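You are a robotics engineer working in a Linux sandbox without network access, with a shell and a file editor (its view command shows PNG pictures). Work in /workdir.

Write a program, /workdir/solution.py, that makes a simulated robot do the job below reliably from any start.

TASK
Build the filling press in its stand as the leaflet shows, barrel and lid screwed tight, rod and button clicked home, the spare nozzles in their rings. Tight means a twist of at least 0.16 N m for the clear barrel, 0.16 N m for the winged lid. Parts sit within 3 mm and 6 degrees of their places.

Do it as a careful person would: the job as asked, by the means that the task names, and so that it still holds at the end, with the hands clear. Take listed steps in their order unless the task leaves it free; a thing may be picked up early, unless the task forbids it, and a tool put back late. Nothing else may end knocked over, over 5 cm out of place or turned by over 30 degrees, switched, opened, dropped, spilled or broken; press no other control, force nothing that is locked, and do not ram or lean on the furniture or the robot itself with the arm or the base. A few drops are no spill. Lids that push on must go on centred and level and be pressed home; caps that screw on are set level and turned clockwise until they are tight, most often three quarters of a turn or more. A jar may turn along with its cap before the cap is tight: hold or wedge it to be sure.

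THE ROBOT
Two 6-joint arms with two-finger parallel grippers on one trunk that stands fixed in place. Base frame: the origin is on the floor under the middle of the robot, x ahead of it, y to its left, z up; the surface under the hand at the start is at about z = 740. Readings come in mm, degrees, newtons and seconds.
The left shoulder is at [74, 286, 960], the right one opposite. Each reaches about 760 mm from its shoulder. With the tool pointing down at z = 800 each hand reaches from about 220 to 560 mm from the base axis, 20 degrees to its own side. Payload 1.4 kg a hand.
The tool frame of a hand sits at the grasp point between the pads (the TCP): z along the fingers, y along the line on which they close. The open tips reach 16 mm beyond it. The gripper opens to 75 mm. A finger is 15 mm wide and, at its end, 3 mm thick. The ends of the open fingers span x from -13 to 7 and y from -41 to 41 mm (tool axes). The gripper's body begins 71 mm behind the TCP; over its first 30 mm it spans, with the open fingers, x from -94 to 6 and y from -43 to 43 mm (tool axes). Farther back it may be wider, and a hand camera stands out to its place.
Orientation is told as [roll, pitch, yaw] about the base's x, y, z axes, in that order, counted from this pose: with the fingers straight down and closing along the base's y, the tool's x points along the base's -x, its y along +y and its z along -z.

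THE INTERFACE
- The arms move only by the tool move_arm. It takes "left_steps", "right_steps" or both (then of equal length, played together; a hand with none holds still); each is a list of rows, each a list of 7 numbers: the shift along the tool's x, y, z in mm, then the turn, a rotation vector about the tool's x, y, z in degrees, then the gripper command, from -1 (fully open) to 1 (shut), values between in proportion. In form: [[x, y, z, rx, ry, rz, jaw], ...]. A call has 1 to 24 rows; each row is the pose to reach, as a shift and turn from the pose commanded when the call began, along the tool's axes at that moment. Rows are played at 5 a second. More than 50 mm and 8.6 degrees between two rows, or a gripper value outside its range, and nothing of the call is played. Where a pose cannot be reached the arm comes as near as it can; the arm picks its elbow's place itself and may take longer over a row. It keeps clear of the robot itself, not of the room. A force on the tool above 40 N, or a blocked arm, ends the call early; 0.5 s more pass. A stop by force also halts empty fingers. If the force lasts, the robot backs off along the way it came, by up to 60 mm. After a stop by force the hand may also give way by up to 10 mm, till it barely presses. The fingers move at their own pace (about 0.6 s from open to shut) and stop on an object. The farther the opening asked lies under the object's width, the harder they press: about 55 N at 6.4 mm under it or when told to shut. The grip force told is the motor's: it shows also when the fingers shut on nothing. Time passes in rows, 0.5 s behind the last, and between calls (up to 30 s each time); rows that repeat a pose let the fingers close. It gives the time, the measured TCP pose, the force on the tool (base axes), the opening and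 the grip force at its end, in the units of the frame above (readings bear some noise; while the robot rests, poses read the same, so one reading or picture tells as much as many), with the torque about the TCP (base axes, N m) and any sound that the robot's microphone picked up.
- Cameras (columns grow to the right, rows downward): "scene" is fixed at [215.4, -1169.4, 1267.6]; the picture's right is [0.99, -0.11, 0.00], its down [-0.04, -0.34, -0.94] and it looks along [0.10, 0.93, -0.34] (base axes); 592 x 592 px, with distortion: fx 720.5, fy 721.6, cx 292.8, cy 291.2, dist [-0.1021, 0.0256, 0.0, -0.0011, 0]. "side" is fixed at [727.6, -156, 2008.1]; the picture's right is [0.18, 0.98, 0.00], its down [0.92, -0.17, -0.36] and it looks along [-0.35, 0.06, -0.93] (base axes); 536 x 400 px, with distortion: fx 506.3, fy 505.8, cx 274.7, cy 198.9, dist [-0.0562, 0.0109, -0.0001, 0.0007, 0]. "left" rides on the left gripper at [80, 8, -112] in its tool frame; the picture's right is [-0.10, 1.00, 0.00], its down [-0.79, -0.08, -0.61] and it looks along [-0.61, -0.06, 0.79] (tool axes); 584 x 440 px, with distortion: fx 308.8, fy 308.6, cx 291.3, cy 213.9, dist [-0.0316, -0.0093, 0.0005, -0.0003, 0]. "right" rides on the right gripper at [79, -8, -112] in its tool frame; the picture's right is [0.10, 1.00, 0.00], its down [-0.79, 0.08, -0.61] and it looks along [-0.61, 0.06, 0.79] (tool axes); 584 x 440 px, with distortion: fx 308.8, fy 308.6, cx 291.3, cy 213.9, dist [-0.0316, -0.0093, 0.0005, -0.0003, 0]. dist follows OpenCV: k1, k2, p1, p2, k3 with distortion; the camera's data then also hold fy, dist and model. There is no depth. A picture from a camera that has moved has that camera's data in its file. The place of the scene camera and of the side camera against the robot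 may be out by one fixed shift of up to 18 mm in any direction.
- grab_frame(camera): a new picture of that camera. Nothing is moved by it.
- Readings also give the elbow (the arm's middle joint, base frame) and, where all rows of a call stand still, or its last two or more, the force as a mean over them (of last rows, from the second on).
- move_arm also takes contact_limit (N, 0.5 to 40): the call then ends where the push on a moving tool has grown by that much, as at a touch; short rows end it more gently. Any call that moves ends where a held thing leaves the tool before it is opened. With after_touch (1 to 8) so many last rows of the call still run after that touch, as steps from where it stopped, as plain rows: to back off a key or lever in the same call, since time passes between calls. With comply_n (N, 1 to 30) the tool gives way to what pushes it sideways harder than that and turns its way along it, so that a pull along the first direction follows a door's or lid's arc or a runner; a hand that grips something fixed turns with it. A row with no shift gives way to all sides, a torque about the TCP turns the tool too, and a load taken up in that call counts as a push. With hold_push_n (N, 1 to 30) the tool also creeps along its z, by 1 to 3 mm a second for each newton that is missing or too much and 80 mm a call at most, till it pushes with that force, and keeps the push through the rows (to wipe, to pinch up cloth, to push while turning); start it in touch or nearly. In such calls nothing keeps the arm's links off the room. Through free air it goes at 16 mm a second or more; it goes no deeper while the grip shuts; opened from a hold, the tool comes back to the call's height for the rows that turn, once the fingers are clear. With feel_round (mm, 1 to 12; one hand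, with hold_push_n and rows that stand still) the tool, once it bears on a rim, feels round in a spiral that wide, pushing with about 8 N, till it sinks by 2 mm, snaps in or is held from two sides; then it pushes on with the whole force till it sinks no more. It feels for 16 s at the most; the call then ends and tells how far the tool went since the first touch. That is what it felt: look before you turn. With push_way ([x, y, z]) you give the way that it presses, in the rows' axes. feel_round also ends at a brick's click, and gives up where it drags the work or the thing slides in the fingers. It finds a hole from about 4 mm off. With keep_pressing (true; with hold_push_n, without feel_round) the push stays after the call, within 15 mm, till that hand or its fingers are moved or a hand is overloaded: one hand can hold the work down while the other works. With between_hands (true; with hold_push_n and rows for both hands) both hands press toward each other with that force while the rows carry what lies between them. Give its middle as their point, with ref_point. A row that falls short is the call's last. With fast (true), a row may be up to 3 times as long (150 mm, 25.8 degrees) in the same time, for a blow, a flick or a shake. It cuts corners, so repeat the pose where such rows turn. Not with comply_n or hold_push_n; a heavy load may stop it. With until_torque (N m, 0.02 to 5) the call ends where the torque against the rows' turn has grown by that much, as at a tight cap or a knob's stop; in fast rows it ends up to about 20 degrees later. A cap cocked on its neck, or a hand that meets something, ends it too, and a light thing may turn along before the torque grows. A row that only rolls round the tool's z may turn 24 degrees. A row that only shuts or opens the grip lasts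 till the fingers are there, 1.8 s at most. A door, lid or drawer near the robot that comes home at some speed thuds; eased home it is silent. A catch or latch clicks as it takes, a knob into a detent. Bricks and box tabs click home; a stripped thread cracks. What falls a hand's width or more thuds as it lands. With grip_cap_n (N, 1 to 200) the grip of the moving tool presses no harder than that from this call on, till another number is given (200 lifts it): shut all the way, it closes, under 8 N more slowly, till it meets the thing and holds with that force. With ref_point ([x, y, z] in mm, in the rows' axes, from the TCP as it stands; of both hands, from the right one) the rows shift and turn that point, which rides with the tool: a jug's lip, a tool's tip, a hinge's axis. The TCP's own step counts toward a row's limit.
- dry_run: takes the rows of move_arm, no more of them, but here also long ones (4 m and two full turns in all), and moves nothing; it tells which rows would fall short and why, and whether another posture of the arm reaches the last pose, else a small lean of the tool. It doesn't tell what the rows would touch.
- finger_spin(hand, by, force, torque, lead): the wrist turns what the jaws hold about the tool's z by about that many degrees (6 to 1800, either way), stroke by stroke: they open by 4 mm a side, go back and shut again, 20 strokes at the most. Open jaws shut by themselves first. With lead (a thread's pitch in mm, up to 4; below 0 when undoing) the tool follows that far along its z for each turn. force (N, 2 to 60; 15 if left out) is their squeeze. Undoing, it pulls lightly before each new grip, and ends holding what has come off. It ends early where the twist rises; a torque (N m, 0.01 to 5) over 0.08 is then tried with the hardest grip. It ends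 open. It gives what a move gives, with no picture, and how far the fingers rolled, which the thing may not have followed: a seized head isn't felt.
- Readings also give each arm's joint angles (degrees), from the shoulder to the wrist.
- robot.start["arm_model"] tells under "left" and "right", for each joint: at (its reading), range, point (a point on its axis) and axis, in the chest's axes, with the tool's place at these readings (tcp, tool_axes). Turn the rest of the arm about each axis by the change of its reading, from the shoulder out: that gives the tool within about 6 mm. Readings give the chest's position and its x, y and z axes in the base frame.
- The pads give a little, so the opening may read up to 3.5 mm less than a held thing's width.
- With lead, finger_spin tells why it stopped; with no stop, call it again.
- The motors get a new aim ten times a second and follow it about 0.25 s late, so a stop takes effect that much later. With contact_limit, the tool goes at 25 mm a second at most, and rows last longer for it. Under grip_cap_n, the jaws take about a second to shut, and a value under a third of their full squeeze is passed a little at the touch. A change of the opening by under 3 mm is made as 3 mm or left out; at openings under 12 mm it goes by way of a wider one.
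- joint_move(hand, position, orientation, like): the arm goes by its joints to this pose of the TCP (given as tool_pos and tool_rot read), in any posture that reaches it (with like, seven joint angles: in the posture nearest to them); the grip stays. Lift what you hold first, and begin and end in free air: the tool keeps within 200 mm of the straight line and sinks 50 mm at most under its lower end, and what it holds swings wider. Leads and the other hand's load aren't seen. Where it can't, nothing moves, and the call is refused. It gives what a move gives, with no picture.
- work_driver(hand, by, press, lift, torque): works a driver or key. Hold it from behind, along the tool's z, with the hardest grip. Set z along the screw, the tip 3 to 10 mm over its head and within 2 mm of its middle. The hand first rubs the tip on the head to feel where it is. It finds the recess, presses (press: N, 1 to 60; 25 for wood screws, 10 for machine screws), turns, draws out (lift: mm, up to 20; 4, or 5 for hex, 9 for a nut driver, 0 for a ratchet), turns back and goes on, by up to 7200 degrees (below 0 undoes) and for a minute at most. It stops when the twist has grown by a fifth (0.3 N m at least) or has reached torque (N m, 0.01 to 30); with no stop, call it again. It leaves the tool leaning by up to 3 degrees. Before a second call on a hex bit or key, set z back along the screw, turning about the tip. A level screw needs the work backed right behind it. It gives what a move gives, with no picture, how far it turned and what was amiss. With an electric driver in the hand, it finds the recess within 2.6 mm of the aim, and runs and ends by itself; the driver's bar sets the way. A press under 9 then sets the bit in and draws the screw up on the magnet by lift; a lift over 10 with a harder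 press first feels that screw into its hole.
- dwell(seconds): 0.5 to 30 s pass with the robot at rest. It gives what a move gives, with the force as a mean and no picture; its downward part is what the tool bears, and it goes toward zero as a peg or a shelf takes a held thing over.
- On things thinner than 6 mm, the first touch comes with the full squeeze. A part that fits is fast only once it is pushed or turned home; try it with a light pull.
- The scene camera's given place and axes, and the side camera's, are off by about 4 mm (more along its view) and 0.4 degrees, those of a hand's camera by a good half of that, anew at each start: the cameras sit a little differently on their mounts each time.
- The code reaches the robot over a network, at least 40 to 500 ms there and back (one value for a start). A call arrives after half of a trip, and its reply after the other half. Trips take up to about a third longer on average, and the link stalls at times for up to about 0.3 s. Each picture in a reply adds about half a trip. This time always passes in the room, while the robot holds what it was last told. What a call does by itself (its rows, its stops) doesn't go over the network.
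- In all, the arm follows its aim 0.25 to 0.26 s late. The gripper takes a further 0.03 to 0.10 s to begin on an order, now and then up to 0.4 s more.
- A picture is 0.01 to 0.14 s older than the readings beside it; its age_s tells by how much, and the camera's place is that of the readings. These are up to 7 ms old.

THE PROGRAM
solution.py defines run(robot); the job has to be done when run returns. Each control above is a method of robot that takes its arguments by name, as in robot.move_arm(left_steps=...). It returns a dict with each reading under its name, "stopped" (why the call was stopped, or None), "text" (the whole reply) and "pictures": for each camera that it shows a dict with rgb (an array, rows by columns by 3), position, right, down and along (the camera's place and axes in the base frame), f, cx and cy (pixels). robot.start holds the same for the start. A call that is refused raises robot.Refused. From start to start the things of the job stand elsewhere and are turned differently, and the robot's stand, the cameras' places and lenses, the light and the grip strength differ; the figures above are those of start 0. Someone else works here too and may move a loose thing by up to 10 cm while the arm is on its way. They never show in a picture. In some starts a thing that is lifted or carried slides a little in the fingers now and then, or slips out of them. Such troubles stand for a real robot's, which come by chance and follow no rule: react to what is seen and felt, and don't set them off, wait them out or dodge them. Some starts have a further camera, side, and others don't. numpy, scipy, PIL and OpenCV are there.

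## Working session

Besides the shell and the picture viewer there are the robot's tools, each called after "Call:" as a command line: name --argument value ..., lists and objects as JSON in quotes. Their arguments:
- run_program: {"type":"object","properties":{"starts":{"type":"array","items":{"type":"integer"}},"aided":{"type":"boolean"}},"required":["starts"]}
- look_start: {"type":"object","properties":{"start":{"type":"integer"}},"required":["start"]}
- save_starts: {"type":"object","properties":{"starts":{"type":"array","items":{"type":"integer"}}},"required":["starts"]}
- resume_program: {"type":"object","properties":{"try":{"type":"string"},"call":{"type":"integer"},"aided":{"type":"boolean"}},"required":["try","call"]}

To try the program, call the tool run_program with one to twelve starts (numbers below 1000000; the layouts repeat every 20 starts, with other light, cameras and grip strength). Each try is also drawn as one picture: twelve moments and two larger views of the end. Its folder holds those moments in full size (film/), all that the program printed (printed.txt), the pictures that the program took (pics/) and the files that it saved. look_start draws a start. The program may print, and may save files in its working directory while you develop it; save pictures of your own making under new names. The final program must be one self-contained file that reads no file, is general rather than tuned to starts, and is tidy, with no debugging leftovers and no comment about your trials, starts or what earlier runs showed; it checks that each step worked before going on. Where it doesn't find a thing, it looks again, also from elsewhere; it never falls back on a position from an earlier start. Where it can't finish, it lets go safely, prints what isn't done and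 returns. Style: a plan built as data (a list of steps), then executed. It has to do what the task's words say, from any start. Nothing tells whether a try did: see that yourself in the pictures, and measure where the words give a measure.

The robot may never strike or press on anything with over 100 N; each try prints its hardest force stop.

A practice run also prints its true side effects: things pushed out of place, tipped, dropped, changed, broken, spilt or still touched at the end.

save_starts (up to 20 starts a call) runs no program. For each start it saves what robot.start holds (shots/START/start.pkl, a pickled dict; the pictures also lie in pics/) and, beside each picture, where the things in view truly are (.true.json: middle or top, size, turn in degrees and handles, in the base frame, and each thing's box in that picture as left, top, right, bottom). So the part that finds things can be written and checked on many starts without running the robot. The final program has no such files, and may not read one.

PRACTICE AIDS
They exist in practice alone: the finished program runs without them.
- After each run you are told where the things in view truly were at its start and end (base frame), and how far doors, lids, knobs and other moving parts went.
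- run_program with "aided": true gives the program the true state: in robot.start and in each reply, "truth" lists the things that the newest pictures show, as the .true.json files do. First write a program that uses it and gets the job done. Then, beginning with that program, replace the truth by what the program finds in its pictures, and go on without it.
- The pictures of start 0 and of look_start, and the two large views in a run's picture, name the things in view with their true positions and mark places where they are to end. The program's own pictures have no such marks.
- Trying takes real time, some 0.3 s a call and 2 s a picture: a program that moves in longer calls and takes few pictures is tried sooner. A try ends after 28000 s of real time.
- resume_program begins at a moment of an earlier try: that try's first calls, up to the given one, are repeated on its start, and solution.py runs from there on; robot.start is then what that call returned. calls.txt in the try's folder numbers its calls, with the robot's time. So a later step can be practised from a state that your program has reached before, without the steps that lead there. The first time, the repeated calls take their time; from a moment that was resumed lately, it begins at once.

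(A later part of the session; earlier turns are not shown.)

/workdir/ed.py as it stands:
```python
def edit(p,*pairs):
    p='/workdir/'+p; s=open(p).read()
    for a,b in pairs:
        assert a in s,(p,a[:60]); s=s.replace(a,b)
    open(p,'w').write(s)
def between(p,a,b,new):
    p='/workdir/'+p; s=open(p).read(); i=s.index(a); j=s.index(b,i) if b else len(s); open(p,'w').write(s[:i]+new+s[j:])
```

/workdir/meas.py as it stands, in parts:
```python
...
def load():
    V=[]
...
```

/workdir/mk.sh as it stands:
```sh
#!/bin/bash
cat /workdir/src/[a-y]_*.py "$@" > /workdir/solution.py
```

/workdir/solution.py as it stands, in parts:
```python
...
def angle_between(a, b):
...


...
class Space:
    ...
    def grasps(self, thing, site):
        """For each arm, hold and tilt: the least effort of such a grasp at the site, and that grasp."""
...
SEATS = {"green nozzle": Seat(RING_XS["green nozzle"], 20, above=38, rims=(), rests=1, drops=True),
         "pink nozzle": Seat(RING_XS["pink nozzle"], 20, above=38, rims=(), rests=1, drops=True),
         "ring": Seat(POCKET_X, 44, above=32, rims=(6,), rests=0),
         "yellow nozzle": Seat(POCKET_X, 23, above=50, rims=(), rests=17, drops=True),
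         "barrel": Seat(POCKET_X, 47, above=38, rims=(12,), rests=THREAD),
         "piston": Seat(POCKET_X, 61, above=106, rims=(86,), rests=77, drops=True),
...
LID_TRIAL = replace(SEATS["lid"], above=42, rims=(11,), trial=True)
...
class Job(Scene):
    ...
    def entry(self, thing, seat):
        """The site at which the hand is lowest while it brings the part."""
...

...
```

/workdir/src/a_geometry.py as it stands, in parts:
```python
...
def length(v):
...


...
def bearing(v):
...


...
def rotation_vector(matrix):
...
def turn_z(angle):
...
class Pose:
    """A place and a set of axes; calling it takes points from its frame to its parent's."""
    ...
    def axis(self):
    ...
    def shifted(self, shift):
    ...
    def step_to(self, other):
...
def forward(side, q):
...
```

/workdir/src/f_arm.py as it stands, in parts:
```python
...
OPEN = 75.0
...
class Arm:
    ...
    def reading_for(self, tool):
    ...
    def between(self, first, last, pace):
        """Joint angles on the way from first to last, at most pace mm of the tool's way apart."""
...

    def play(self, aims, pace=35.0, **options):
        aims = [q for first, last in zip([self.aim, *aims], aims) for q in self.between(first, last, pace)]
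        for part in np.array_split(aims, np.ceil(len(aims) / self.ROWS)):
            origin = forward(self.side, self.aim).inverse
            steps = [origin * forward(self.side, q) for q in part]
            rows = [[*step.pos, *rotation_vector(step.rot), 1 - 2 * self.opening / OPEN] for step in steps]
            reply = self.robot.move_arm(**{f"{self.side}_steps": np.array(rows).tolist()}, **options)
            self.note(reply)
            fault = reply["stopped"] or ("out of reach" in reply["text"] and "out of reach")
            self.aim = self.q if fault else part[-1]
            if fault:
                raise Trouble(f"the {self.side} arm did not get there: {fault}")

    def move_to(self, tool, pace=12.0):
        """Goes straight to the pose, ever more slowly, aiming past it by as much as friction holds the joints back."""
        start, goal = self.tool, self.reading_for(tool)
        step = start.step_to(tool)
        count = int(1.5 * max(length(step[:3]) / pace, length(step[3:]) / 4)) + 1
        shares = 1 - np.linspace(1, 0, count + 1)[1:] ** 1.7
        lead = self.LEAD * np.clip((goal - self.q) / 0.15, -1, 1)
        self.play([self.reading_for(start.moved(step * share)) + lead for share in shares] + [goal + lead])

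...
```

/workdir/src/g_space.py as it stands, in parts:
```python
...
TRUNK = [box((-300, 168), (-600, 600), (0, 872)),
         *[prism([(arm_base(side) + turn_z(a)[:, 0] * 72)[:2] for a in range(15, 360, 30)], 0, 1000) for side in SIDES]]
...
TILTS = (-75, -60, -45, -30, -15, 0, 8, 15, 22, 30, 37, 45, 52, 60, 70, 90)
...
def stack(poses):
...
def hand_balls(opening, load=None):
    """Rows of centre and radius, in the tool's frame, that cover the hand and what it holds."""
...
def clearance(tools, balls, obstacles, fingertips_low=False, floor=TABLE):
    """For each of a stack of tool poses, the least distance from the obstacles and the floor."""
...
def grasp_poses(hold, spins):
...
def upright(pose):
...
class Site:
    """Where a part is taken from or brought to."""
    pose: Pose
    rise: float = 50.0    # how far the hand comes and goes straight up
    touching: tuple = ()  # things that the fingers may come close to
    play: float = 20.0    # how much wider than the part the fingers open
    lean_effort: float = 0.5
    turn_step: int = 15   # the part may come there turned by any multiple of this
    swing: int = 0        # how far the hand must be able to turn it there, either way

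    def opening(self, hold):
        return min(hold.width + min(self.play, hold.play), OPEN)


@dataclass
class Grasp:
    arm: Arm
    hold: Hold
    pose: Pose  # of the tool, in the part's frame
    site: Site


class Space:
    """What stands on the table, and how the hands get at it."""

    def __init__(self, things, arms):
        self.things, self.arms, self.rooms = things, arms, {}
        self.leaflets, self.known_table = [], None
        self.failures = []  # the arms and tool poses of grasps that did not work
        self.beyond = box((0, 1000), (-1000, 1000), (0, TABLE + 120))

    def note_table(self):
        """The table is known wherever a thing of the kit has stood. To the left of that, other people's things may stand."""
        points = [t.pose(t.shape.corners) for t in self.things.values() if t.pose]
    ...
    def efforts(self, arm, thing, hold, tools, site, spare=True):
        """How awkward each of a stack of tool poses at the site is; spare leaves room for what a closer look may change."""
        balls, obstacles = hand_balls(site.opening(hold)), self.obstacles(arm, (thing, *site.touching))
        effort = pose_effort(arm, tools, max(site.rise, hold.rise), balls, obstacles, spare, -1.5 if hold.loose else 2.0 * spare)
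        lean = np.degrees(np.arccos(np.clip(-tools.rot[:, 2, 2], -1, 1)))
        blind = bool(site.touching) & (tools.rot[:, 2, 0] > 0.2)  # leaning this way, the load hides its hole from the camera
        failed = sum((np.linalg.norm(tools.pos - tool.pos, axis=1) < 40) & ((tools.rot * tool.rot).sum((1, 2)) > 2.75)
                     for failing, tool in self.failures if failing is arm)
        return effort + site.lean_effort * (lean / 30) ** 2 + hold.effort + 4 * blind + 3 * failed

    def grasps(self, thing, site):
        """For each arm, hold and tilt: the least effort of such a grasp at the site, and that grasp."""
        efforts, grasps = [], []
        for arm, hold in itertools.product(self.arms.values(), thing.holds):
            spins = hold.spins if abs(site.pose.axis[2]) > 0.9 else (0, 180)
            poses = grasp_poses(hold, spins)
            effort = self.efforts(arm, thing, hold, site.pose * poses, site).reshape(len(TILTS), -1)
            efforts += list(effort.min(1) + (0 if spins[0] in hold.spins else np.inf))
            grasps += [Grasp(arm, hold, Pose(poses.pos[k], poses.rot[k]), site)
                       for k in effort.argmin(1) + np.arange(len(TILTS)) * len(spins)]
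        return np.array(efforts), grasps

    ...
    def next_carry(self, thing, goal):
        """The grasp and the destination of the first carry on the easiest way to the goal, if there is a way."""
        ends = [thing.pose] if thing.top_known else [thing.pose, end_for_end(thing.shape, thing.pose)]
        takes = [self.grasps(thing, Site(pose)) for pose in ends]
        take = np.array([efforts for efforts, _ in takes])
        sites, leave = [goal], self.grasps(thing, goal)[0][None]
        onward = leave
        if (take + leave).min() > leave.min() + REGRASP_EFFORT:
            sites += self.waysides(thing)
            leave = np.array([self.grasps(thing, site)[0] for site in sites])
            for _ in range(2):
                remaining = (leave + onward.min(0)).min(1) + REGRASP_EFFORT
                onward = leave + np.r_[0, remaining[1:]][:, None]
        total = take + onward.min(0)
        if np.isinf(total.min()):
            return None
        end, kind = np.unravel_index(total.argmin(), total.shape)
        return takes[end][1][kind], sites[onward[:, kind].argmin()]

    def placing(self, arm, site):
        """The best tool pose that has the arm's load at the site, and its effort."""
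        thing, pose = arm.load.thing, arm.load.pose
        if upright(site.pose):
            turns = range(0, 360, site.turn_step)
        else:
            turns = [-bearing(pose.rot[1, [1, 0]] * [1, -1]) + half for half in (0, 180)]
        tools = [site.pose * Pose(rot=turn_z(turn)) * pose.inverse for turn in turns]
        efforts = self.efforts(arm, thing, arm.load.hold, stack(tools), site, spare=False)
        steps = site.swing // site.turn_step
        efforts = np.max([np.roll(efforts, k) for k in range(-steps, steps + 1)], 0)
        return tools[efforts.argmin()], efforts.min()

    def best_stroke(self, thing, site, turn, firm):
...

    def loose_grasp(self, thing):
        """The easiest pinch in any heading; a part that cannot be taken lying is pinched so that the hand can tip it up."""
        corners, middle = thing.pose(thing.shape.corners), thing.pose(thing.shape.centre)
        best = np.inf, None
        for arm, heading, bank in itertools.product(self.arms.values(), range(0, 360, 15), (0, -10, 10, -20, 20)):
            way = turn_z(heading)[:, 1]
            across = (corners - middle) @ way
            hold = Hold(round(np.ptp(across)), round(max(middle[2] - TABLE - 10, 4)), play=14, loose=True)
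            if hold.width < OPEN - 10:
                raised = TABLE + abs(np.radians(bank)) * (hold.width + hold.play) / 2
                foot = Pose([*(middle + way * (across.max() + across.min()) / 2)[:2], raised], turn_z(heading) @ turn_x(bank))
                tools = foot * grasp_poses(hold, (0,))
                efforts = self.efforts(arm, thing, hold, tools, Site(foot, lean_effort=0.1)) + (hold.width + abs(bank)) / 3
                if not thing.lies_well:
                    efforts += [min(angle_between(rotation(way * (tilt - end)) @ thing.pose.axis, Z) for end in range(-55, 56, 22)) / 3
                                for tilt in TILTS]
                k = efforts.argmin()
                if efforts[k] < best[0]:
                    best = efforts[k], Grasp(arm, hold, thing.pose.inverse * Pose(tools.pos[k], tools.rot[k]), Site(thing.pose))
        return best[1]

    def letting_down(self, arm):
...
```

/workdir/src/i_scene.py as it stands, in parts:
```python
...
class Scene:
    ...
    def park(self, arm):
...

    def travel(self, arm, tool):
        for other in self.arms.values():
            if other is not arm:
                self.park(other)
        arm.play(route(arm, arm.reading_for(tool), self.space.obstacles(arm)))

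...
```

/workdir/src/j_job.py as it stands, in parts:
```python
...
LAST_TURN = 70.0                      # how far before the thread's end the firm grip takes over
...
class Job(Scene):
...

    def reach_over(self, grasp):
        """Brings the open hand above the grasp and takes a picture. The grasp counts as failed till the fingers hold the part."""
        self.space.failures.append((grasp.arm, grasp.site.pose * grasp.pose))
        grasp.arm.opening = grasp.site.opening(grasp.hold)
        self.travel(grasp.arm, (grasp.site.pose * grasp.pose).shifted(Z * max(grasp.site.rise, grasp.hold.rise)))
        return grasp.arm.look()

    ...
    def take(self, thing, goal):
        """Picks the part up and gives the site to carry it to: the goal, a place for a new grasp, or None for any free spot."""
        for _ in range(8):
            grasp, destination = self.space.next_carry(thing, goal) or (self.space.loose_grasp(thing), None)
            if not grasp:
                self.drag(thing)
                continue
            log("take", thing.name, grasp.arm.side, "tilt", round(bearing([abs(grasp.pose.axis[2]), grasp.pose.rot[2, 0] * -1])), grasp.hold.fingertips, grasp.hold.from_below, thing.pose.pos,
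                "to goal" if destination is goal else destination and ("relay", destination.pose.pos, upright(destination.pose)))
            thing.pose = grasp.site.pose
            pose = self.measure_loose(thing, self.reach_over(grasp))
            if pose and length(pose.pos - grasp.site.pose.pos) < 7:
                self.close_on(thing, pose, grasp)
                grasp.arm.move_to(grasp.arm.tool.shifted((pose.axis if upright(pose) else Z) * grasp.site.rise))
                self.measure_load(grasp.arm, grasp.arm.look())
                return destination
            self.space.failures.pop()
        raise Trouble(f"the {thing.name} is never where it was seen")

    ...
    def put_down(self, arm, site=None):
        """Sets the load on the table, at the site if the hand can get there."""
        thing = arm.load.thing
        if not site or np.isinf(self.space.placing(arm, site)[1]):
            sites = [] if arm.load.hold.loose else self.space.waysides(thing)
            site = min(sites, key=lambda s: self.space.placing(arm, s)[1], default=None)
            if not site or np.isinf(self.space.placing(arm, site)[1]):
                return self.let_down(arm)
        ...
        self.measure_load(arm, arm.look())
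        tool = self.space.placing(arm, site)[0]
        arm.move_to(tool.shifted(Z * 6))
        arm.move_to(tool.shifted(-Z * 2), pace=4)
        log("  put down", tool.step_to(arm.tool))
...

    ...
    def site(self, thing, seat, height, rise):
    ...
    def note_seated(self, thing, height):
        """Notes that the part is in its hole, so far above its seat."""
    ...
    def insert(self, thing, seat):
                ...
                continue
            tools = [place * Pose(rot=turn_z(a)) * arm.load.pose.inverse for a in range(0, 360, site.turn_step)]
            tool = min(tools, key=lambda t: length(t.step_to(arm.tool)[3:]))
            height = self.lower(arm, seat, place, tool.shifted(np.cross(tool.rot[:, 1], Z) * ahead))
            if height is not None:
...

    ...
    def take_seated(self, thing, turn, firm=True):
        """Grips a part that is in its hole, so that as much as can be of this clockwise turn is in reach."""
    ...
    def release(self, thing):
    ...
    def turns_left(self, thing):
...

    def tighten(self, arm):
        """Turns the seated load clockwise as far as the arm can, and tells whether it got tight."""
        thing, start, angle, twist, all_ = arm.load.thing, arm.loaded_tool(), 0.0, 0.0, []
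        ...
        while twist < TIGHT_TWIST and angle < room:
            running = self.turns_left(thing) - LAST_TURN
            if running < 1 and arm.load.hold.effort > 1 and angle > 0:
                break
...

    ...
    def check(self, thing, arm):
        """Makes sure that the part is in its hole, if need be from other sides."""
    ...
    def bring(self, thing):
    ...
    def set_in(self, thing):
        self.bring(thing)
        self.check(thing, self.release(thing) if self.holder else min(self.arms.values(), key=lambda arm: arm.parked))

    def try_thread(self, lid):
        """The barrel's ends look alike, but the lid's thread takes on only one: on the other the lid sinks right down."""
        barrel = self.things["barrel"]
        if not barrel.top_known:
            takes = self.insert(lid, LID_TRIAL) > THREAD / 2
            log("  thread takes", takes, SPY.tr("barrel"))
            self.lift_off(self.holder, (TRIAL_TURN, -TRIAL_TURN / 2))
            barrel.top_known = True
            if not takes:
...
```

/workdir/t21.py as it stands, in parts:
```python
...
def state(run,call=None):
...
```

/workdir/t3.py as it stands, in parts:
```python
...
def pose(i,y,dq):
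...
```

```bash
cd /workdir && cp -r src bak/src_043 && python3 - <<'E'
from ed import *
edit('src/f_arm.py',
('''    def play(self, aims, pace=35.0, **options):
        aims = [q for first, last in zip([self.aim, *aims], aims) for q in self.between(first, last, pace)]
        for part in np.array_split(aims, np.ceil(len(aims) / self.ROWS)):
            origin = forward(self.side, self.aim).inverse
            steps = [origin * forward(self.side, q) for q in part]
            rows = [[*step.pos, *rotation_vector(step.rot), 1 - 2 * self.opening / OPEN] for step in steps]
            reply = self.robot.move_arm(**{f"{self.side}_steps": np.array(rows).tolist()}, **options)
''','''    def rows(self, aims, opening):
        steps = [forward(self.side, self.aim).inverse * forward(self.side, q) for q in aims]
        rows = [[*step.pos, *rotation_vector(step.rot), 1 - 2 * opening / OPEN] for step in steps]
        return {f"{self.side}_steps": np.array(rows).tolist()}

    def play(self, aims, pace=35.0, **options):
        aims = [q for first, last in zip([self.aim, *aims], aims) for q in self.between(first, last, pace)]
        for part in np.array_split(aims, np.ceil(len(aims) / self.ROWS)):
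            reply = self.robot.move_arm(**self.rows(part, self.opening), **options)
'''),
('''    def move_to(self, tool, pace=12.0):''','''    def may_descend(self, tool, rise, opening):
        """Whether the robot would let the hand come down to this pose: it keeps clear of its own body."""
        aims = [*np.linspace(self.aim, self.reading_for(tool.shifted(Z * rise)), 8)[1:], self.reading_for(tool)]
        return "body" not in self.robot.dry_run(**self.rows(aims, opening))["text"]

    def move_to(self, tool, pace=12.0):'''))
edit('src/i_scene.py',
('''    def travel(self, arm, tool):
        for other in self.arms.values():
            if other is not arm:
                self.park(other)
''','''    def make_way(self, arm):
        for other in self.arms.values():
            if other is not arm:
                self.park(other)

    def travel(self, arm, tool):
        self.make_way(arm)
'''))
edit('src/g_space.py',
('''    turn_step: int = 15   # the part may come there turned by any multiple of this''',
 '''    turn_step: int = 360  # the part may come there turned by any multiple of this'''),
('''    pose: Pose  # of the tool, in the part's frame
    site: Site
''','''    pose: Pose  # of the tool, in the part's frame
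    site: Site

    @property
    def tool(self):
        return self.site.pose * self.pose

    @property
    def rise(self):
        return max(self.site.rise, self.hold.rise)

    @property
    def opening(self):
        return self.site.opening(self.hold)
'''),
('''        return min(hold.width + min(self.play, hold.play), OPEN)
''','''        return min(hold.width + min(self.play, hold.play), OPEN)

    def with_swing(self, efforts):
        """The greatest effort within the swing about each of the turns, which run along the last axis."""
        steps = self.swing // self.turn_step
        return np.max([np.roll(efforts, k, -1) for k in range(-steps, steps + 1)], 0)
'''),
('''            spins = hold.spins if abs(site.pose.axis[2]) > 0.9 else (0, 180)
            poses = grasp_poses(hold, spins)
            effort = self.efforts(arm, thing, hold, site.pose * poses, site).reshape(len(TILTS), -1)
            efforts += list(effort.min(1) + (0 if spins[0] in hold.spins else np.inf))
''','''            standing = abs(site.pose.axis[2]) > 0.9
            spins = {(spin + turn) % 360 for spin in hold.spins for turn in range(0, 360, site.turn_step)} if standing else (0, 180)
            poses = grasp_poses(hold, tuple(sorted(spins)))
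            effort = site.with_swing(self.efforts(arm, thing, hold, site.pose * poses, site).reshape(len(TILTS), -1))
            efforts += list(effort.min(1) + (0 if standing or 0 in hold.spins else np.inf))
'''),
('''        thing, pose = arm.load.thing, arm.load.pose
        if upright(site.pose):
            turns = range(0, 360, site.turn_step)
        else:
            turns = [-bearing(pose.rot[1, [1, 0]] * [1, -1]) + half for half in (0, 180)]
        tools = [site.pose * Pose(rot=turn_z(turn)) * pose.inverse for turn in turns]
        efforts = self.efforts(arm, thing, arm.load.hold, stack(tools), site, spare=False)
        steps = site.swing // site.turn_step
        efforts = np.max([np.roll(efforts, k) for k in range(-steps, steps + 1)], 0)
        return tools[efforts.argmin()], efforts.min()
''','''        tools = placings(arm.load, site)
        efforts = site.with_swing(self.efforts(arm, arm.load.thing, arm.load.hold, stack(tools), site, spare=False))
        return tools[efforts.argmin()], efforts.min()
'''),
('''class Space:
''','''def placings(load, site):
    """The tool poses that have the load at the site."""
    if upright(site.pose):
        turns = range(0, 360, site.turn_step)
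    else:
        turns = [-bearing(load.pose.rot[1, [1, 0]] * [1, -1]) + half for half in (0, 180)]
    return [site.pose * Pose(rot=turn_z(turn)) * load.pose.inverse for turn in turns]


def nearest_placing(arm, site):
    return min(placings(arm.load, site), key=lambda tool: length(tool.step_to(arm.tool)[3:]))


class Space:
'''),
('''    def loose_grasp(self, thing):
        """The easiest pinch in any heading; a part that cannot be taken lying is pinched so that the hand can tip it up."""
        corners, middle = thing.pose(thing.shape.corners), thing.pose(thing.shape.centre)
        best = np.inf, None
''','''    def loose_grasps(self, thing):
        """Pinches in any heading, the easiest first; a part that cannot be taken lying is pinched so that the hand can tip it up."""
        corners, middle = thing.pose(thing.shape.corners), thing.pose(thing.shape.centre)
        options = []
'''),
('''                k = efforts.argmin()
                if efforts[k] < best[0]:
                    best = efforts[k], Grasp(arm, hold, thing.pose.inverse * Pose(tools.pos[k], tools.rot[k]), Site(thing.pose))
        return best[1]
''','''                options += [(effort, Grasp(arm, hold, thing.pose.inverse * Pose(pos, rot), Site(thing.pose)))
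                            for effort, pos, rot in zip(efforts, tools.pos, tools.rot) if np.isfinite(effort)]
        return [grasp for _, grasp in sorted(options, key=lambda option: option[0])]
'''),
('''        self.failures = []  # the arms and tool poses of grasps that did not work''','''        self.failures = []  # the grasps that did not work'''),
('''        failed = sum((np.linalg.norm(tools.pos - tool.pos, axis=1) < 40) & ((tools.rot * tool.rot).sum((1, 2)) > 2.75)
                     for failing, tool in self.failures if failing is arm)''',
'''        failed = sum((np.linalg.norm(tools.pos - grasp.tool.pos, axis=1) < 40) & ((tools.rot * grasp.tool.rot).sum((1, 2)) > 2.75)
                     for grasp in self.failures if grasp.arm is arm)'''),
)
edit('src/j_job.py',
('''        self.space.failures.append((grasp.arm, grasp.site.pose * grasp.pose))
        grasp.arm.opening = grasp.site.opening(grasp.hold)
        self.travel(grasp.arm, (grasp.site.pose * grasp.pose).shifted(Z * max(grasp.site.rise, grasp.hold.rise)))
''','''        self.space.failures.append(grasp)
        grasp.arm.opening = grasp.opening
        self.travel(grasp.arm, grasp.tool.shifted(Z * grasp.rise))
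'''),
('''    def reach_over(self, grasp):''','''    def allowed(self, grasp):
        if clearance(stack([grasp.tool]), hand_balls(grasp.opening), TRUNK, floor=0)[0] > 50:
            return True
        self.make_way(grasp.arm)
        return grasp.arm.may_descend(grasp.tool, grasp.rise, grasp.opening)

    def choose_carry(self, thing, goal):
        """A grasp, if there is any, and the site to carry the part to."""
        for _ in range(4):
            grasp, destination = self.space.next_carry(thing, goal)
            if not grasp:
                break
            if self.allowed(grasp):
                return grasp, destination
            self.space.failures.append(grasp)
        return next(filter(self.allowed, self.space.loose_grasps(thing)[:100]), None), None

    def reach_over(self, grasp):'''),
('''            grasp, destination = self.space.next_carry(thing, goal) or (self.space.loose_grasp(thing), None)
''','''            grasp, destination = self.choose_carry(thing, goal)
'''),
('''        tool = self.space.placing(arm, site)[0]
        arm.move_to(tool.shifted(Z * 6))''','''        tool = nearest_placing(arm, site)
        arm.move_to(tool.shifted(Z * 6))'''),
('''            tools = [place * Pose(rot=turn_z(a)) * arm.load.pose.inverse for a in range(0, 360, site.turn_step)]
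            tool = min(tools, key=lambda t: length(t.step_to(arm.tool)[3:]))
''','''            tool = nearest_placing(arm, replace(site, pose=place))
'''),
('''    def tighten(self, arm):
        """Turns the seated load clockwise as far as the arm can, and tells whether it got tight."""''',
'''    def tighten(self, arm, warily):
        """Turns the seated load clockwise as far as the arm can, and tells whether it stalled."""'''),
('''            running = self.turns_left(thing) - LAST_TURN
''','''            running = 0 if warily else self.turns_left(thing) - LAST_TURN
'''),
('''        self.bring(thing)
        for _ in range(30):
            to_go = self.turns_left(thing)
            if to_go < -360:
                break
            tight = self.tighten(self.holder or self.take_seated(thing, max(to_go, 0) + 45, to_go < LAST_TURN + 10))
            arm = self.release(thing)
            if tight:
                self.note_seated(thing, 0.0)
                return self.check(thing, arm)
''','''        """A stall before the thread's end may be the arm's own; it counts only if it comes again in a new grasp."""
        self.bring(thing)
        doubtful = False
        for _ in range(30):
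            to_go = self.turns_left(thing)
            if to_go < -360:
                break
            arm = self.holder or self.take_seated(thing, max(to_go, 0) + 45, doubtful or to_go < LAST_TURN + 10)
            stalled = self.tighten(arm, doubtful)
            self.release(thing)
            left = self.turns_left(thing)
            if stalled and (left < 12 or doubtful and to_go - left < 46):
                self.note_seated(thing, 0.0)
                return self.check(thing, arm)
            doubtful = stalled
'''),
)
edit('src/g_space.py',('''        if np.isinf(total.min()):
            return None
''','''        if np.isinf(total.min()):
            return None, None
'''))
E
grep -n "Site(" src/*.py
```

```text
src/g_space.py:256:                sites.append(Site(resting(thing.shape, 37 * k, 0, spot), turn_step=thing.period or 15))
src/g_space.py:258:                sites += [Site(resting(thing.shape, 37 * k + yaw, thing.lying_lean, spot)) for yaw in (0, 120, 240)]
src/g_space.py:264:        takes = [self.grasps(thing, Site(pose)) for pose in ends]
src/g_space.py:314:                efforts = self.efforts(arm, thing, hold, tools, Site(foot, lean_effort=0.1)) + (hold.width + abs(bank)) / 3
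src/g_space.py:318:                options += [(effort, Grasp(arm, hold, thing.pose.inverse * Pose(pos, rot), Site(thing.pose)))
src/g_space.py:331:            efforts = self.efforts(arm, thing, arm.load.hold, tools, Site(Pose(spot), lean_effort=0.3), spare=False)
src/g_space.py:351:            efforts = np.maximum(*(self.efforts(arm, thing, Hold(0, 0, play=0), tools.shifted(way * far), Site(thing.pose, 35))
src/j_job.py:182:        self.let_go(arm, Site(tool))
src/j_job.py:204:        return Site(self.stand.pose * Pose([seat.x, 0, seat.z + height]), rise, tuple(touching), play=12,
```

```bash
cd /workdir && ./mk.sh x_job.py && python3 -c "import ast;ast.parse(open('solution.py').read())" && cat dev.py | head -20 && cat > t33.py <<'E'
from t21 import *
import time
j=state('040_start24',545); t=j.things['lid']; t0=time.time()
print([ (n,th.pose and th.pose.pos.round()) for n,th in j.things.items()])
g,d=j.space.next_carry(t,j.entry(t,LID_TRIAL)); print(g and (g.arm.side,g.hold,angle_between(g.tool.axis,-Z)),d and d.pose.pos,time.time()-t0)
e,gs=j.space.grasps(t,j.entry(t,LID_TRIAL)); print(e.reshape(-1,len(TILTS)).round(1))
e,gs=j.space.grasps(t,j.entry(t,SEATS['lid'])); print(e.reshape(-1,len(TILTS)).round(1))
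for n in ('piston','rod','button'):
    t=j.things[n]; e,gs=j.space.grasps(t,j.entry(t,SEATS[n])); print(n,e.reshape(-1,len(TILTS)).round(1))
j=state('040_start2',147); t=j.things['yellow nozzle']; t0=time.time()
L=j.space.loose_grasps(t); print(len(L),time.time()-t0)
for g in L[:40]: print(g.arm.side,round(bearing(g.tool.rot[:,1])-90),round(np.degrees(np.arcsin(g.tool.rot[2,1]))),round(angle_between(g.tool.axis,-Z)),g.hold.width)
E
python3 t33.py
```

```text
import glob,pickle,os,sys
_src=''.join(open(f).read() for f in sorted(glob.glob('/workdir/src/[a-y]_*.py')))
exec(compile(_src,'sol','exec'))
from montage import montage
np.set_printoptions(linewidth=200,suppress=True,precision=2)
def overlay(view,items,scale=3,pad=25,flip=True,gamma=0.7,crop=True):
    pts=[view.project(p(shown_edges(s,p,view,[i for i in items if i[0] is not s or i[1] is not p])[:,:3])) for s,p in items]
    a=np.concatenate(pts) if crop else np.zeros((0,2))
    if len(a): lo=np.maximum(a.min(0)-pad,0).astype(int); hi=np.minimum(a.max(0)+pad,view.size).astype(int)
    else: lo=np.zeros(2,int); hi=view.size
    im=view.rgb[lo[1]:hi[1],lo[0]:hi[0],::-1]; im=(255*(im/255.)**gamma).astype(np.uint8)
    im=cv2.resize(im,None,fx=scale,fy=scale,interpolation=cv2.INTER_CUBIC)
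    for k,P in enumerate(pts):
        for u in P:
            c=tuple(np.round(((u-lo)+.5)*scale-.5).astype(int).tolist()); cv2.circle(im,c,1 if scale>=3 else 0,[(255,0,0),(255,255,0),(255,0,255),(0,255,255)][k%4],-1)
    return cv2.rotate(im,cv2.ROTATE_180) if flip else im
def fitto(im,w,h):
    s=min(w/im.shape[1],h/im.shape[0]); return cv2.resize(im,None,fx=s,fy=s,interpolation=cv2.INTER_AREA)
[('stand', array([651.,  31., 737.])), ('block', array([403., 159., 740.])), ('ring', array([654.,  82., 781.])), ('lid', array([528.,  72., 740.])), ('button', array([ 415., -118.,  740.])), ('piston', array([565., 172., 740.])), ('barrel', array([654.,  82., 784.])), ('green nozzle', array([650.,  23., 757.])), ('pink nozzle', array([647., -19., 757.])), ('yellow nozzle', array([654.,  82., 760.])), ('rod', array([389.,  93., 743.]))]
('left', Hold(width=22, fingertips=16.5, spins=(0, 15, 30, 45, 60, 75, 90, 105, 120, 135, 150, 165, 180, 195, 210, 225, 240, 255, 270, 285, 300, 315, 330, 345), effort=4, from_below=False, rise=0.0, play=20.0, loose=False), 52.0) [653.91  82.13 879.  ] 0.2824215888977051
[[ inf  inf  inf  inf  inf  inf  inf  inf  inf  inf  inf  inf  4.9  6.5  8.7 14.3]
 [ inf  inf  inf  inf  inf  inf  inf  inf  inf  inf  inf  inf  9.  10.5 12.7 18.2]
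 [ inf  inf  inf  inf  inf  inf  inf  inf  inf  inf  inf  inf  inf  inf  inf 14.4]
 [ inf  inf  inf  inf  inf  inf  inf  inf  inf  inf  inf  inf  inf  inf  inf 18.4]]
[[ inf  inf  inf  inf  inf  inf  inf  inf  inf  inf  inf  5.3  4.5  6.   8.2 13.6]
 [ inf  inf  inf  inf  inf  inf  inf  inf  inf  inf  inf 12.3  8.5 10.  12.2 17.6]
 [ inf  inf  inf  inf  inf  inf  inf  inf  inf  inf  inf  inf  inf 15.2  8.2 13.5]
 [ inf  inf  inf  inf  inf  inf  inf  inf  inf  inf  inf  inf  inf  inf 12.2 17.5]]
piston [[ inf  inf  inf  inf  inf  inf  inf  inf  inf  inf  inf  3.5  4.5  6.   8.2 13.6]
 [ inf  inf  inf  inf  inf  inf  inf  inf  inf  inf  inf  inf  inf 10.8  8.2 13.5]]
rod [[ inf  inf  inf  inf  inf  inf  inf  inf  inf  inf  inf  inf  4.5  6.   8.2 13.6]
 [ inf  inf  inf  inf  inf  inf  inf  inf  inf  inf  inf  inf  inf  inf  8.2 13.5]]
button [[ inf  inf  inf  inf  inf  inf  inf  inf  inf  inf  inf  9.8  4.5  6.   8.2 13.5]
 [ inf  inf  inf  inf  inf  inf  inf  inf  inf  inf  inf  inf  inf  inf  8.2 13.5]]
16 0.30762600898742676
right -195 -10 38 33
right -195 0 37 33
right -210 -10 46 38
left -135 0 37 33
right -210 0 37 38
left -150 -10 31 30
left -135 -10 31 33
right -195 10 31 33
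right -225 0 37 41
left 15 -20 36 27
left -150 -20 29 30
right -210 10 31 38
left -120 -10 24 38
left -165 -20 36 27
left -150 0 37 30
right -195 -20 41 33
```

Call:
run_program --starts '[2,42,4,44,33,20,21,23]' --aided true

```text
start 2: the program ran to its end; ended at 1073 s after 654 calls; force stops 0; side effects: none; picture: runs/044_start2/film.png
truly, at the start (base frame, mm): press stand middle [477.0, -115.0, 765.0], turned -90.0 degrees; nozzle ring middle [382.0, -239.0, 747.0], turned 82.0 degrees; pink nozzle middle [347.0, 40.0, 759.0], turned 14.0 degrees; yellow nozzle middle [215.0, 86.0, 750.0], turned 124.0 degrees; green nozzle middle [347.0, 175.0, 759.0], turned -47.0 degrees; piston middle [437.0, 70.0, 751.0], turned -75.0 degrees; clear barrel middle [357.0, -118.0, 760.0], turned 148.0 degrees; plunger rod middle [279.0, -31.0, 798.0], turned -84.0 degrees; winged lid middle [233.0, -320.0, 751.0], turned -61.0 degrees; thumb button middle [577.0, -86.0, 752.0], turned -132.0 degrees; drying block middle [273.0, 35.0, 756.0], turned -84.0 degrees; green felt pen middle [347.0, 314.0, 758.0], turned -90.0 degrees; pen rest middle [347.0, 309.0, 749.0], turned -90.0 degrees; crank handle middle [247.0, 360.0, 756.0], turned -90.0 degrees; thumb nut middle [422.0, 320.0, 747.0], turned -90.0 degrees; purple pen holder middle [490.0, 315.0, 782.0], turned -90.0 degrees
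truly, at the end (base frame, mm): press stand middle [477.0, -115.0, 765.0], turned -90.0 degrees; nozzle ring middle [477.0, -75.0, 791.0], turned 147.0 degrees; pink nozzle middle [476.0, -175.0, 779.0], turned 22.0 degrees; yellow nozzle middle [477.0, -75.0, 782.0], turned -18.0 degrees; green nozzle middle [476.0, -134.0, 779.0], turned -70.0 degrees; piston middle [477.0, -75.0, 812.0], turned -93.0 degrees; clear barrel middle [477.0, -75.0, 837.0], turned 27.0 degrees; plunger rod middle [477.0, -75.0, 867.0], turned -134.0 degrees; winged lid middle [477.0, -75.0, 888.0], turned 159.0 degrees; thumb button middle [477.0, -75.0, 924.0], turned 175.0 degrees; rubber chuck middle [247.0, 425.0, 750.0], turned -90.0 degrees; crank handle middle [247.0, 360.0, 756.0], turned -90.0 degrees; small wheel middle [327.0, 425.0, 754.0], turned -90.0 degrees; drive wheel middle [302.0, 520.0, 753.0], turned -90.0 degrees; white boiled egg middle [252.0, 605.0, 773.0], turned -90.0 degrees; green felt pen middle [347.0, 314.0, 758.0], turned -90.0 degrees
The filling press is built.
calls 654 real 967 cpu 134 MB 458

start 42: the program ran to its end; ended at 1177 s after 647 calls; force stops 0; side effects: none; picture: runs/044_start42/film.png
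truly, at the start (base frame, mm): press stand middle [477.0, -115.0, 765.0], turned -90.0 degrees; nozzle ring middle [382.0, -239.0, 747.0], turned 82.0 degrees; pink nozzle middle [347.0, 40.0, 759.0], turned 14.0 degrees; yellow nozzle middle [215.0, 86.0, 750.0], turned 124.0 degrees; green nozzle middle [347.0, 175.0, 759.0], turned -47.0 degrees; piston middle [437.0, 70.0, 751.0], turned -75.0 degrees; clear barrel middle [357.0, -118.0, 760.0], turned 148.0 degrees; plunger rod middle [279.0, -31.0, 798.0], turned -84.0 degrees; winged lid middle [233.0, -320.0, 751.0], turned -61.0 degrees; thumb button middle [577.0, -86.0, 752.0], turned -132.0 degrees; drying block middle [273.0, 35.0, 756.0], turned -84.0 degrees; green felt pen middle [347.0, 314.0, 758.0], turned -90.0 degrees; pen rest middle [347.0, 309.0, 749.0], turned -90.0 degrees; crank handle middle [247.0, 360.0, 756.0], turned -90.0 degrees; thumb nut middle [422.0, 320.0, 747.0], turned -90.0 degrees; purple pen holder middle [490.0, 315.0, 782.0], turned -90.0 degrees
truly, at the end (base frame, mm): press stand middle [477.0, -115.0, 765.0], turned -90.0 degrees; nozzle ring middle [477.0, -75.0, 791.0], turned 148.0 degrees; pink nozzle middle [476.0, -176.0, 779.0], turned 83.0 degrees; yellow nozzle middle [477.0, -75.0, 782.0], turned -19.0 degrees; green nozzle middle [477.0, -135.0, 779.0], turned -76.0 degrees; piston middle [477.0, -75.0, 812.0], turned -95.0 degrees; clear barrel middle [477.0, -75.0, 837.0], turned 22.0 degrees; plunger rod middle [477.0, -75.0, 867.0], turned -138.0 degrees; winged lid middle [477.0, -75.0, 888.0], turned 178.0 degrees; thumb button middle [477.0, -75.0, 924.0], turned -179.0 degrees; rubber chuck middle [247.0, 425.0, 750.0], turned -90.0 degrees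; crank handle middle [247.0, 360.0, 756.0], turned -90.0 degrees; small wheel middle [327.0, 425.0, 754.0], turned -90.0 degrees; drive wheel middle [302.0, 520.0, 753.0], turned -90.0 degrees; white boiled egg middle [252.0, 605.0, 773.0], turned -90.0 degrees; wooden ring middle [252.0, 605.0, 746.0], turned -90.0 degrees
The filling press is built.
calls 647 real 999 cpu 132 MB 460

start 4: the program ran to its end; ended at 1361 s after 838 calls; force stops 0; side effects: none; picture: runs/044_start4/film.png
truly, at the start (base frame, mm): press stand middle [667.0, 38.0, 765.0], turned -95.0 degrees; nozzle ring middle [768.0, -90.0, 747.0], turned 1.0 degrees; pink nozzle middle [521.0, 156.0, 759.0], turned -27.0 degrees; yellow nozzle middle [387.0, 374.0, 759.0], turned 121.0 degrees; green nozzle middle [401.0, -45.0, 759.0], turned -145.0 degrees; piston middle [583.0, 167.0, 751.0], turned -17.0 degrees; clear barrel middle [552.0, -180.0, 760.0], turned 178.0 degrees; plunger rod middle [406.0, 92.0, 798.0], turned -103.0 degrees; winged lid middle [545.0, 68.0, 751.0], turned 1.0 degrees; thumb button middle [429.0, -120.0, 752.0], turned -150.0 degrees; drying block middle [421.0, 156.0, 756.0], turned -103.0 degrees; green felt pen middle [497.0, 464.0, 758.0], turned -90.0 degrees; pen rest middle [497.0, 459.0, 749.0], turned -90.0 degrees; crank handle middle [397.0, 510.0, 756.0], turned -90.0 degrees
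truly, at the end (base frame, mm): press stand middle [667.0, 38.0, 765.0], turned -95.0 degrees; nozzle ring middle [670.0, 78.0, 791.0], turned -157.0 degrees; pink nozzle middle [662.0, -22.0, 779.0], turned -66.0 degrees; yellow nozzle middle [670.0, 77.0, 782.0], turned 94.0 degrees; green nozzle middle [665.0, 19.0, 779.0], turned -125.0 degrees; piston middle [670.0, 78.0, 812.0], turned 28.0 degrees; clear barrel middle [670.0, 78.0, 837.0], turned 139.0 degrees; plunger rod middle [670.0, 78.0, 867.0], turned -101.0 degrees; winged lid middle [670.0, 78.0, 888.0], turned -45.0 degrees; thumb button middle [670.0, 78.0, 924.0], turned -116.0 degrees; crank handle middle [397.0, 510.0, 756.0], turned -90.0 degrees; rubber chuck middle [397.0, 575.0, 750.0], turned -90.0 degrees; green felt pen middle [497.0, 464.0, 758.0], turned -90.0 degrees; pen rest middle [497.0, 459.0, 749.0], turned -90.0 degrees; small wheel middle [477.0, 575.0, 754.0], turned -90.0 degrees; drive wheel middle [452.0, 670.0, 753.0], turned -90.0 degrees
barrel: the fingers did not get round the barrel
The filling press is built.
calls 838 real 1127 cpu 167 MB 452

start 44: the program ran to its end; ended at 1404 s after 893 calls; force stops 1, the hardest at 40 N; side effects: none; picture: runs/044_start44/film.png
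truly, at the start (base frame, mm): press stand middle [667.0, 38.0, 765.0], turned -95.0 degrees; nozzle ring middle [768.0, -90.0, 747.0], turned 1.0 degrees; pink nozzle middle [521.0, 156.0, 759.0], turned -27.0 degrees; yellow nozzle middle [387.0, 374.0, 759.0], turned 121.0 degrees; green nozzle middle [401.0, -45.0, 759.0], turned -145.0 degrees; piston middle [583.0, 167.0, 751.0], turned -17.0 degrees; clear barrel middle [552.0, -180.0, 760.0], turned 178.0 degrees; plunger rod middle [406.0, 92.0, 798.0], turned -103.0 degrees; winged lid middle [545.0, 68.0, 751.0], turned 1.0 degrees; thumb button middle [429.0, -120.0, 752.0], turned -150.0 degrees; drying block middle [421.0, 156.0, 756.0], turned -103.0 degrees; green felt pen middle [497.0, 464.0, 758.0], turned -90.0 degrees; crank handle middle [397.0, 510.0, 756.0], turned -90.0 degrees; pen rest middle [497.0, 459.0, 749.0], turned -90.0 degrees
truly, at the end (base frame, mm): press stand middle [667.0, 38.0, 765.0], turned -95.0 degrees; nozzle ring middle [671.0, 78.0, 791.0], turned 145.0 degrees; pink nozzle middle [663.0, -23.0, 779.0], turned -66.0 degrees; yellow nozzle middle [671.0, 78.0, 782.0], turned 37.0 degrees; green nozzle middle [665.0, 20.0, 779.0], turned -121.0 degrees; piston middle [670.0, 78.0, 812.0], turned 35.0 degrees; clear barrel middle [671.0, 78.0, 837.0], turned 144.0 degrees; plunger rod middle [670.0, 78.0, 867.0], turned -94.0 degrees; winged lid middle [671.0, 78.0, 888.0], turned -38.0 degrees; thumb button middle [670.0, 78.0, 924.0], turned -117.0 degrees; crank handle middle [397.0, 510.0, 756.0], turned -90.0 degrees; rubber chuck middle [397.0, 575.0, 750.0], turned -90.0 degrees; green felt pen middle [497.0, 464.0, 758.0], turned -90.0 degrees; pen rest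 middle [497.0, 459.0, 749.0], turned -90.0 degrees; small wheel middle [477.0, 575.0, 754.0], turned -90.0 degrees; drive wheel middle [452.0, 670.0, 753.0], turned -90.0 degrees
barrel: the fingers did not get round the barrel
barrel: the left arm did not get there: stopped in row 2 (left hand): the force on the tool passed its limit at 40 N (the readings are from after the stop); the commanded pose is now the measured one
lid: the fingers did not get round the lid
The filling press is built.
calls 893 real 1126 cpu 178 MB 451

start 33: the program ran to its end; ended at 1050 s after 656 calls; force stops 0; side effects: none; picture: runs/044_start33/film.png
truly, at the start (base frame, mm): press stand middle [565.0, 23.0, 765.0], turned 105.0 degrees; nozzle ring middle [367.0, -98.0, 747.0], turned 172.0 degrees; pink nozzle middle [283.0, -96.0, 759.0], turned 15.0 degrees; yellow nozzle middle [276.0, 132.0, 759.0], turned -13.0 degrees; green nozzle middle [332.0, 6.0, 759.0], turned -166.0 degrees; piston middle [275.0, -198.0, 751.0], turned 64.0 degrees; clear barrel middle [544.0, -146.0, 760.0], turned -93.0 degrees; plunger rod middle [335.0, 64.0, 798.0], turned -98.0 degrees; winged lid middle [574.0, -262.0, 751.0], turned 24.0 degrees; thumb button middle [444.0, -72.0, 752.0], turned -141.0 degrees; drying block middle [344.0, 129.0, 756.0], turned -98.0 degrees; green felt pen middle [397.0, 364.0, 758.0], turned -90.0 degrees; pen rest middle [397.0, 359.0, 749.0], turned -90.0 degrees; crank handle middle [297.0, 410.0, 756.0], turned -90.0 degrees; thumb nut middle [472.0, 370.0, 747.0], turned -90.0 degrees
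truly, at the end (base frame, mm): press stand middle [565.0, 23.0, 765.0], turned 105.0 degrees; nozzle ring middle [575.0, -15.0, 791.0], turned 162.0 degrees; pink nozzle middle [549.0, 82.0, 779.0], turned 41.0 degrees; yellow nozzle middle [575.0, -16.0, 782.0], turned -63.0 degrees; green nozzle middle [560.0, 42.0, 779.0], turned 158.0 degrees; piston middle [575.0, -15.0, 812.0], turned -2.0 degrees; clear barrel middle [575.0, -15.0, 837.0], turned -159.0 degrees; plunger rod middle [575.0, -15.0, 867.0], turned -116.0 degrees; winged lid middle [575.0, -15.0, 888.0], turned 76.0 degrees; thumb button middle [575.0, -15.0, 924.0], turned -151.0 degrees; crank handle middle [297.0, 410.0, 756.0], turned -90.0 degrees; rubber chuck middle [297.0, 475.0, 750.0], turned -90.0 degrees; small wheel middle [377.0, 475.0, 754.0], turned -90.0 degrees; green felt pen middle [397.0, 364.0, 758.0], turned -90.0 degrees; drive wheel middle [352.0, 570.0, 753.0], turned -90.0 degrees; pen rest middle [397.0, 359.0, 749.0], turned -90.0 degrees
The filling press is built.
calls 656 real 972 cpu 136 MB 458

start 20: the program ran to its end; ended at 1014 s after 589 calls; force stops 0; side effects: none; picture: runs/044_start20/film.png
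truly, at the start (base frame, mm): press stand middle [446.0, -48.0, 765.0], turned 84.0 degrees; nozzle ring middle [353.0, -226.0, 747.0], turned -128.0 degrees; pink nozzle middle [250.0, 192.0, 759.0], turned -4.0 degrees; yellow nozzle middle [358.0, 189.0, 759.0], turned 24.0 degrees; green nozzle middle [426.0, 105.0, 759.0], turned -93.0 degrees; piston middle [510.0, -185.0, 751.0], turned -85.0 degrees; clear barrel middle [517.0, -280.0, 760.0], turned -174.0 degrees; plunger rod middle [227.0, -50.0, 798.0], turned -103.0 degrees; winged lid middle [230.0, -279.0, 751.0], turned 124.0 degrees; thumb button middle [329.0, -7.0, 752.0], turned 128.0 degrees; drying block middle [242.0, 14.0, 756.0], turned -103.0 degrees; green felt pen middle [347.0, 364.0, 758.0], turned -90.0 degrees; pen rest middle [347.0, 359.0, 749.0], turned -90.0 degrees; thumb nut middle [422.0, 370.0, 747.0], turned -90.0 degrees; crank handle middle [247.0, 410.0, 756.0], turned -90.0 degrees; purple pen holder middle [490.0, 365.0, 782.0], turned -90.0 degrees
truly, at the end (base frame, mm): press stand middle [446.0, -49.0, 765.0], turned 84.0 degrees; nozzle ring middle [442.0, -88.0, 791.0], turned -98.0 degrees; pink nozzle middle [452.0, 13.0, 779.0], turned 119.0 degrees; yellow nozzle middle [442.0, -88.0, 782.0], turned -116.0 degrees; green nozzle middle [447.0, -30.0, 779.0], turned -107.0 degrees; piston middle [442.0, -88.0, 812.0], turned -80.0 degrees; clear barrel middle [442.0, -88.0, 837.0], turned 77.0 degrees; plunger rod middle [442.0, -88.0, 867.0], turned -93.0 degrees; winged lid middle [442.0, -88.0, 888.0], turned -175.0 degrees; thumb button middle [442.0, -88.0, 924.0], turned 94.0 degrees; crank handle middle [247.0, 410.0, 756.0], turned -90.0 degrees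; rubber chuck middle [247.0, 475.0, 750.0], turned -90.0 degrees; small wheel middle [327.0, 475.0, 754.0], turned -90.0 degrees; green felt pen middle [347.0, 364.0, 758.0], turned -90.0 degrees; drive wheel middle [302.0, 570.0, 753.0], turned -90.0 degrees; pen rest middle [347.0, 359.0, 749.0], turned -90.0 degrees
The filling press is built.
calls 589 real 914 cpu 121 MB 459

start 21: the program ran to its end; ended at 1266 s after 731 calls; force stops 0; side effects: none; picture: runs/044_start21/film.png
truly, at the start (base frame, mm): press stand middle [489.0, 44.0, 765.0], turned 75.0 degrees; nozzle ring middle [265.0, -79.0, 747.0], turned -45.0 degrees; pink nozzle middle [379.0, 206.0, 759.0], turned 13.0 degrees; yellow nozzle middle [351.0, -82.0, 759.0], turned 92.0 degrees; green nozzle middle [368.0, 17.0, 759.0], turned -1.0 degrees; piston middle [378.0, 103.0, 751.0], turned -94.0 degrees; clear barrel middle [504.0, -146.0, 760.0], turned -110.0 degrees; plunger rod middle [242.0, 30.0, 798.0], turned -88.0 degrees; winged lid middle [364.0, -193.0, 751.0], turned -114.0 degrees; thumb button middle [524.0, 228.0, 752.0], turned 157.0 degrees; drying block middle [240.0, 96.0, 756.0], turned -88.0 degrees; green felt pen middle [347.0, 414.0, 758.0], turned -90.0 degrees; leaflet middle [693.0, -44.0, 873.0], turned -94.0 degrees; pen rest middle [347.0, 409.0, 749.0], turned -90.0 degrees; crank handle middle [247.0, 460.0, 756.0], turned -90.0 degrees; thumb nut middle [422.0, 420.0, 747.0], turned -90.0 degrees
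truly, at the end (base frame, mm): press stand middle [490.0, 44.0, 765.0], turned 73.0 degrees; nozzle ring middle [479.0, 5.0, 791.0], turned -109.0 degrees; pink nozzle middle [508.0, 103.0, 779.0], turned 75.0 degrees; yellow nozzle middle [478.0, 6.0, 782.0], turned 86.0 degrees; green nozzle middle [496.0, 62.0, 779.0], turned 30.0 degrees; piston middle [478.0, 5.0, 812.0], turned -107.0 degrees; clear barrel middle [479.0, 5.0, 837.0], turned -14.0 degrees; plunger rod middle [478.0, 5.0, 867.0], turned -21.0 degrees; winged lid middle [479.0, 5.0, 888.0], turned -124.0 degrees; thumb button middle [478.0, 5.0, 924.0], turned 128.0 degrees; crank handle middle [247.0, 460.0, 756.0], turned -90.0 degrees; green felt pen middle [347.0, 414.0, 758.0], turned -90.0 degrees; rubber chuck middle [247.0, 525.0, 750.0], turned -90.0 degrees; pen rest middle [347.0, 409.0, 749.0], turned -90.0 degrees; small wheel middle [327.0, 525.0, 754.0], turned -90.0 degrees; thumb nut middle [422.0, 420.0, 747.0], turned -90.0 degrees
The filling press is built.
calls 731 real 1068 cpu 129 MB 456

start 23: the program ran to its end; ended at 1031 s after 632 calls; force stops 0; side effects: none; picture: runs/044_start23/film.png
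truly, at the start (base frame, mm): press stand middle [516.0, 73.0, 765.0], turned -107.0 degrees; nozzle ring middle [451.0, -144.0, 747.0], turned -158.0 degrees; pink nozzle middle [272.0, -19.0, 759.0], turned -70.0 degrees; yellow nozzle middle [347.0, 10.0, 759.0], turned -174.0 degrees; green nozzle middle [298.0, -84.0, 759.0], turned -71.0 degrees; piston middle [479.0, -266.0, 751.0], turned -138.0 degrees; clear barrel middle [618.0, -199.0, 760.0], turned -172.0 degrees; plunger rod middle [337.0, 81.0, 798.0], turned -77.0 degrees; winged lid middle [312.0, -178.0, 751.0], turned 71.0 degrees; thumb button middle [455.0, 234.0, 752.0], turned -120.0 degrees; drying block middle [323.0, 145.0, 756.0], turned -77.0 degrees; green felt pen middle [397.0, 414.0, 758.0], turned -90.0 degrees; pen rest middle [397.0, 409.0, 749.0], turned -90.0 degrees; crank handle middle [297.0, 460.0, 756.0], turned -90.0 degrees; thumb nut middle [472.0, 420.0, 747.0], turned -90.0 degrees; purple pen holder middle [540.0, 415.0, 782.0], turned -90.0 degrees
truly, at the end (base frame, mm): press stand middle [516.0, 73.0, 765.0], turned -107.0 degrees; nozzle ring middle [528.0, 111.0, 791.0], turned -170.0 degrees; pink nozzle middle [498.0, 16.0, 779.0], turned -73.0 degrees; yellow nozzle middle [529.0, 111.0, 782.0], turned -157.0 degrees; green nozzle middle [510.0, 55.0, 779.0], turned -37.0 degrees; piston middle [529.0, 112.0, 812.0], turned -84.0 degrees; clear barrel middle [528.0, 111.0, 837.0], turned 159.0 degrees; plunger rod middle [529.0, 112.0, 867.0], turned -48.0 degrees; winged lid middle [528.0, 112.0, 888.0], turned 144.0 degrees; thumb button middle [529.0, 112.0, 924.0], turned -128.0 degrees; crank handle middle [297.0, 460.0, 756.0], turned -90.0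 degrees; rubber chuck middle [297.0, 525.0, 750.0], turned -90.0 degrees; green felt pen middle [397.0, 414.0, 758.0], turned -90.0 degrees; small wheel middle [377.0, 525.0, 754.0], turned -90.0 degrees; pen rest middle [397.0, 409.0, 749.0], turned -90.0 degrees; thumb nut middle [472.0, 420.0, 747.0], turned -90.0 degrees
The filling press is built.
calls 632 real 947 cpu 128 MB 457
```

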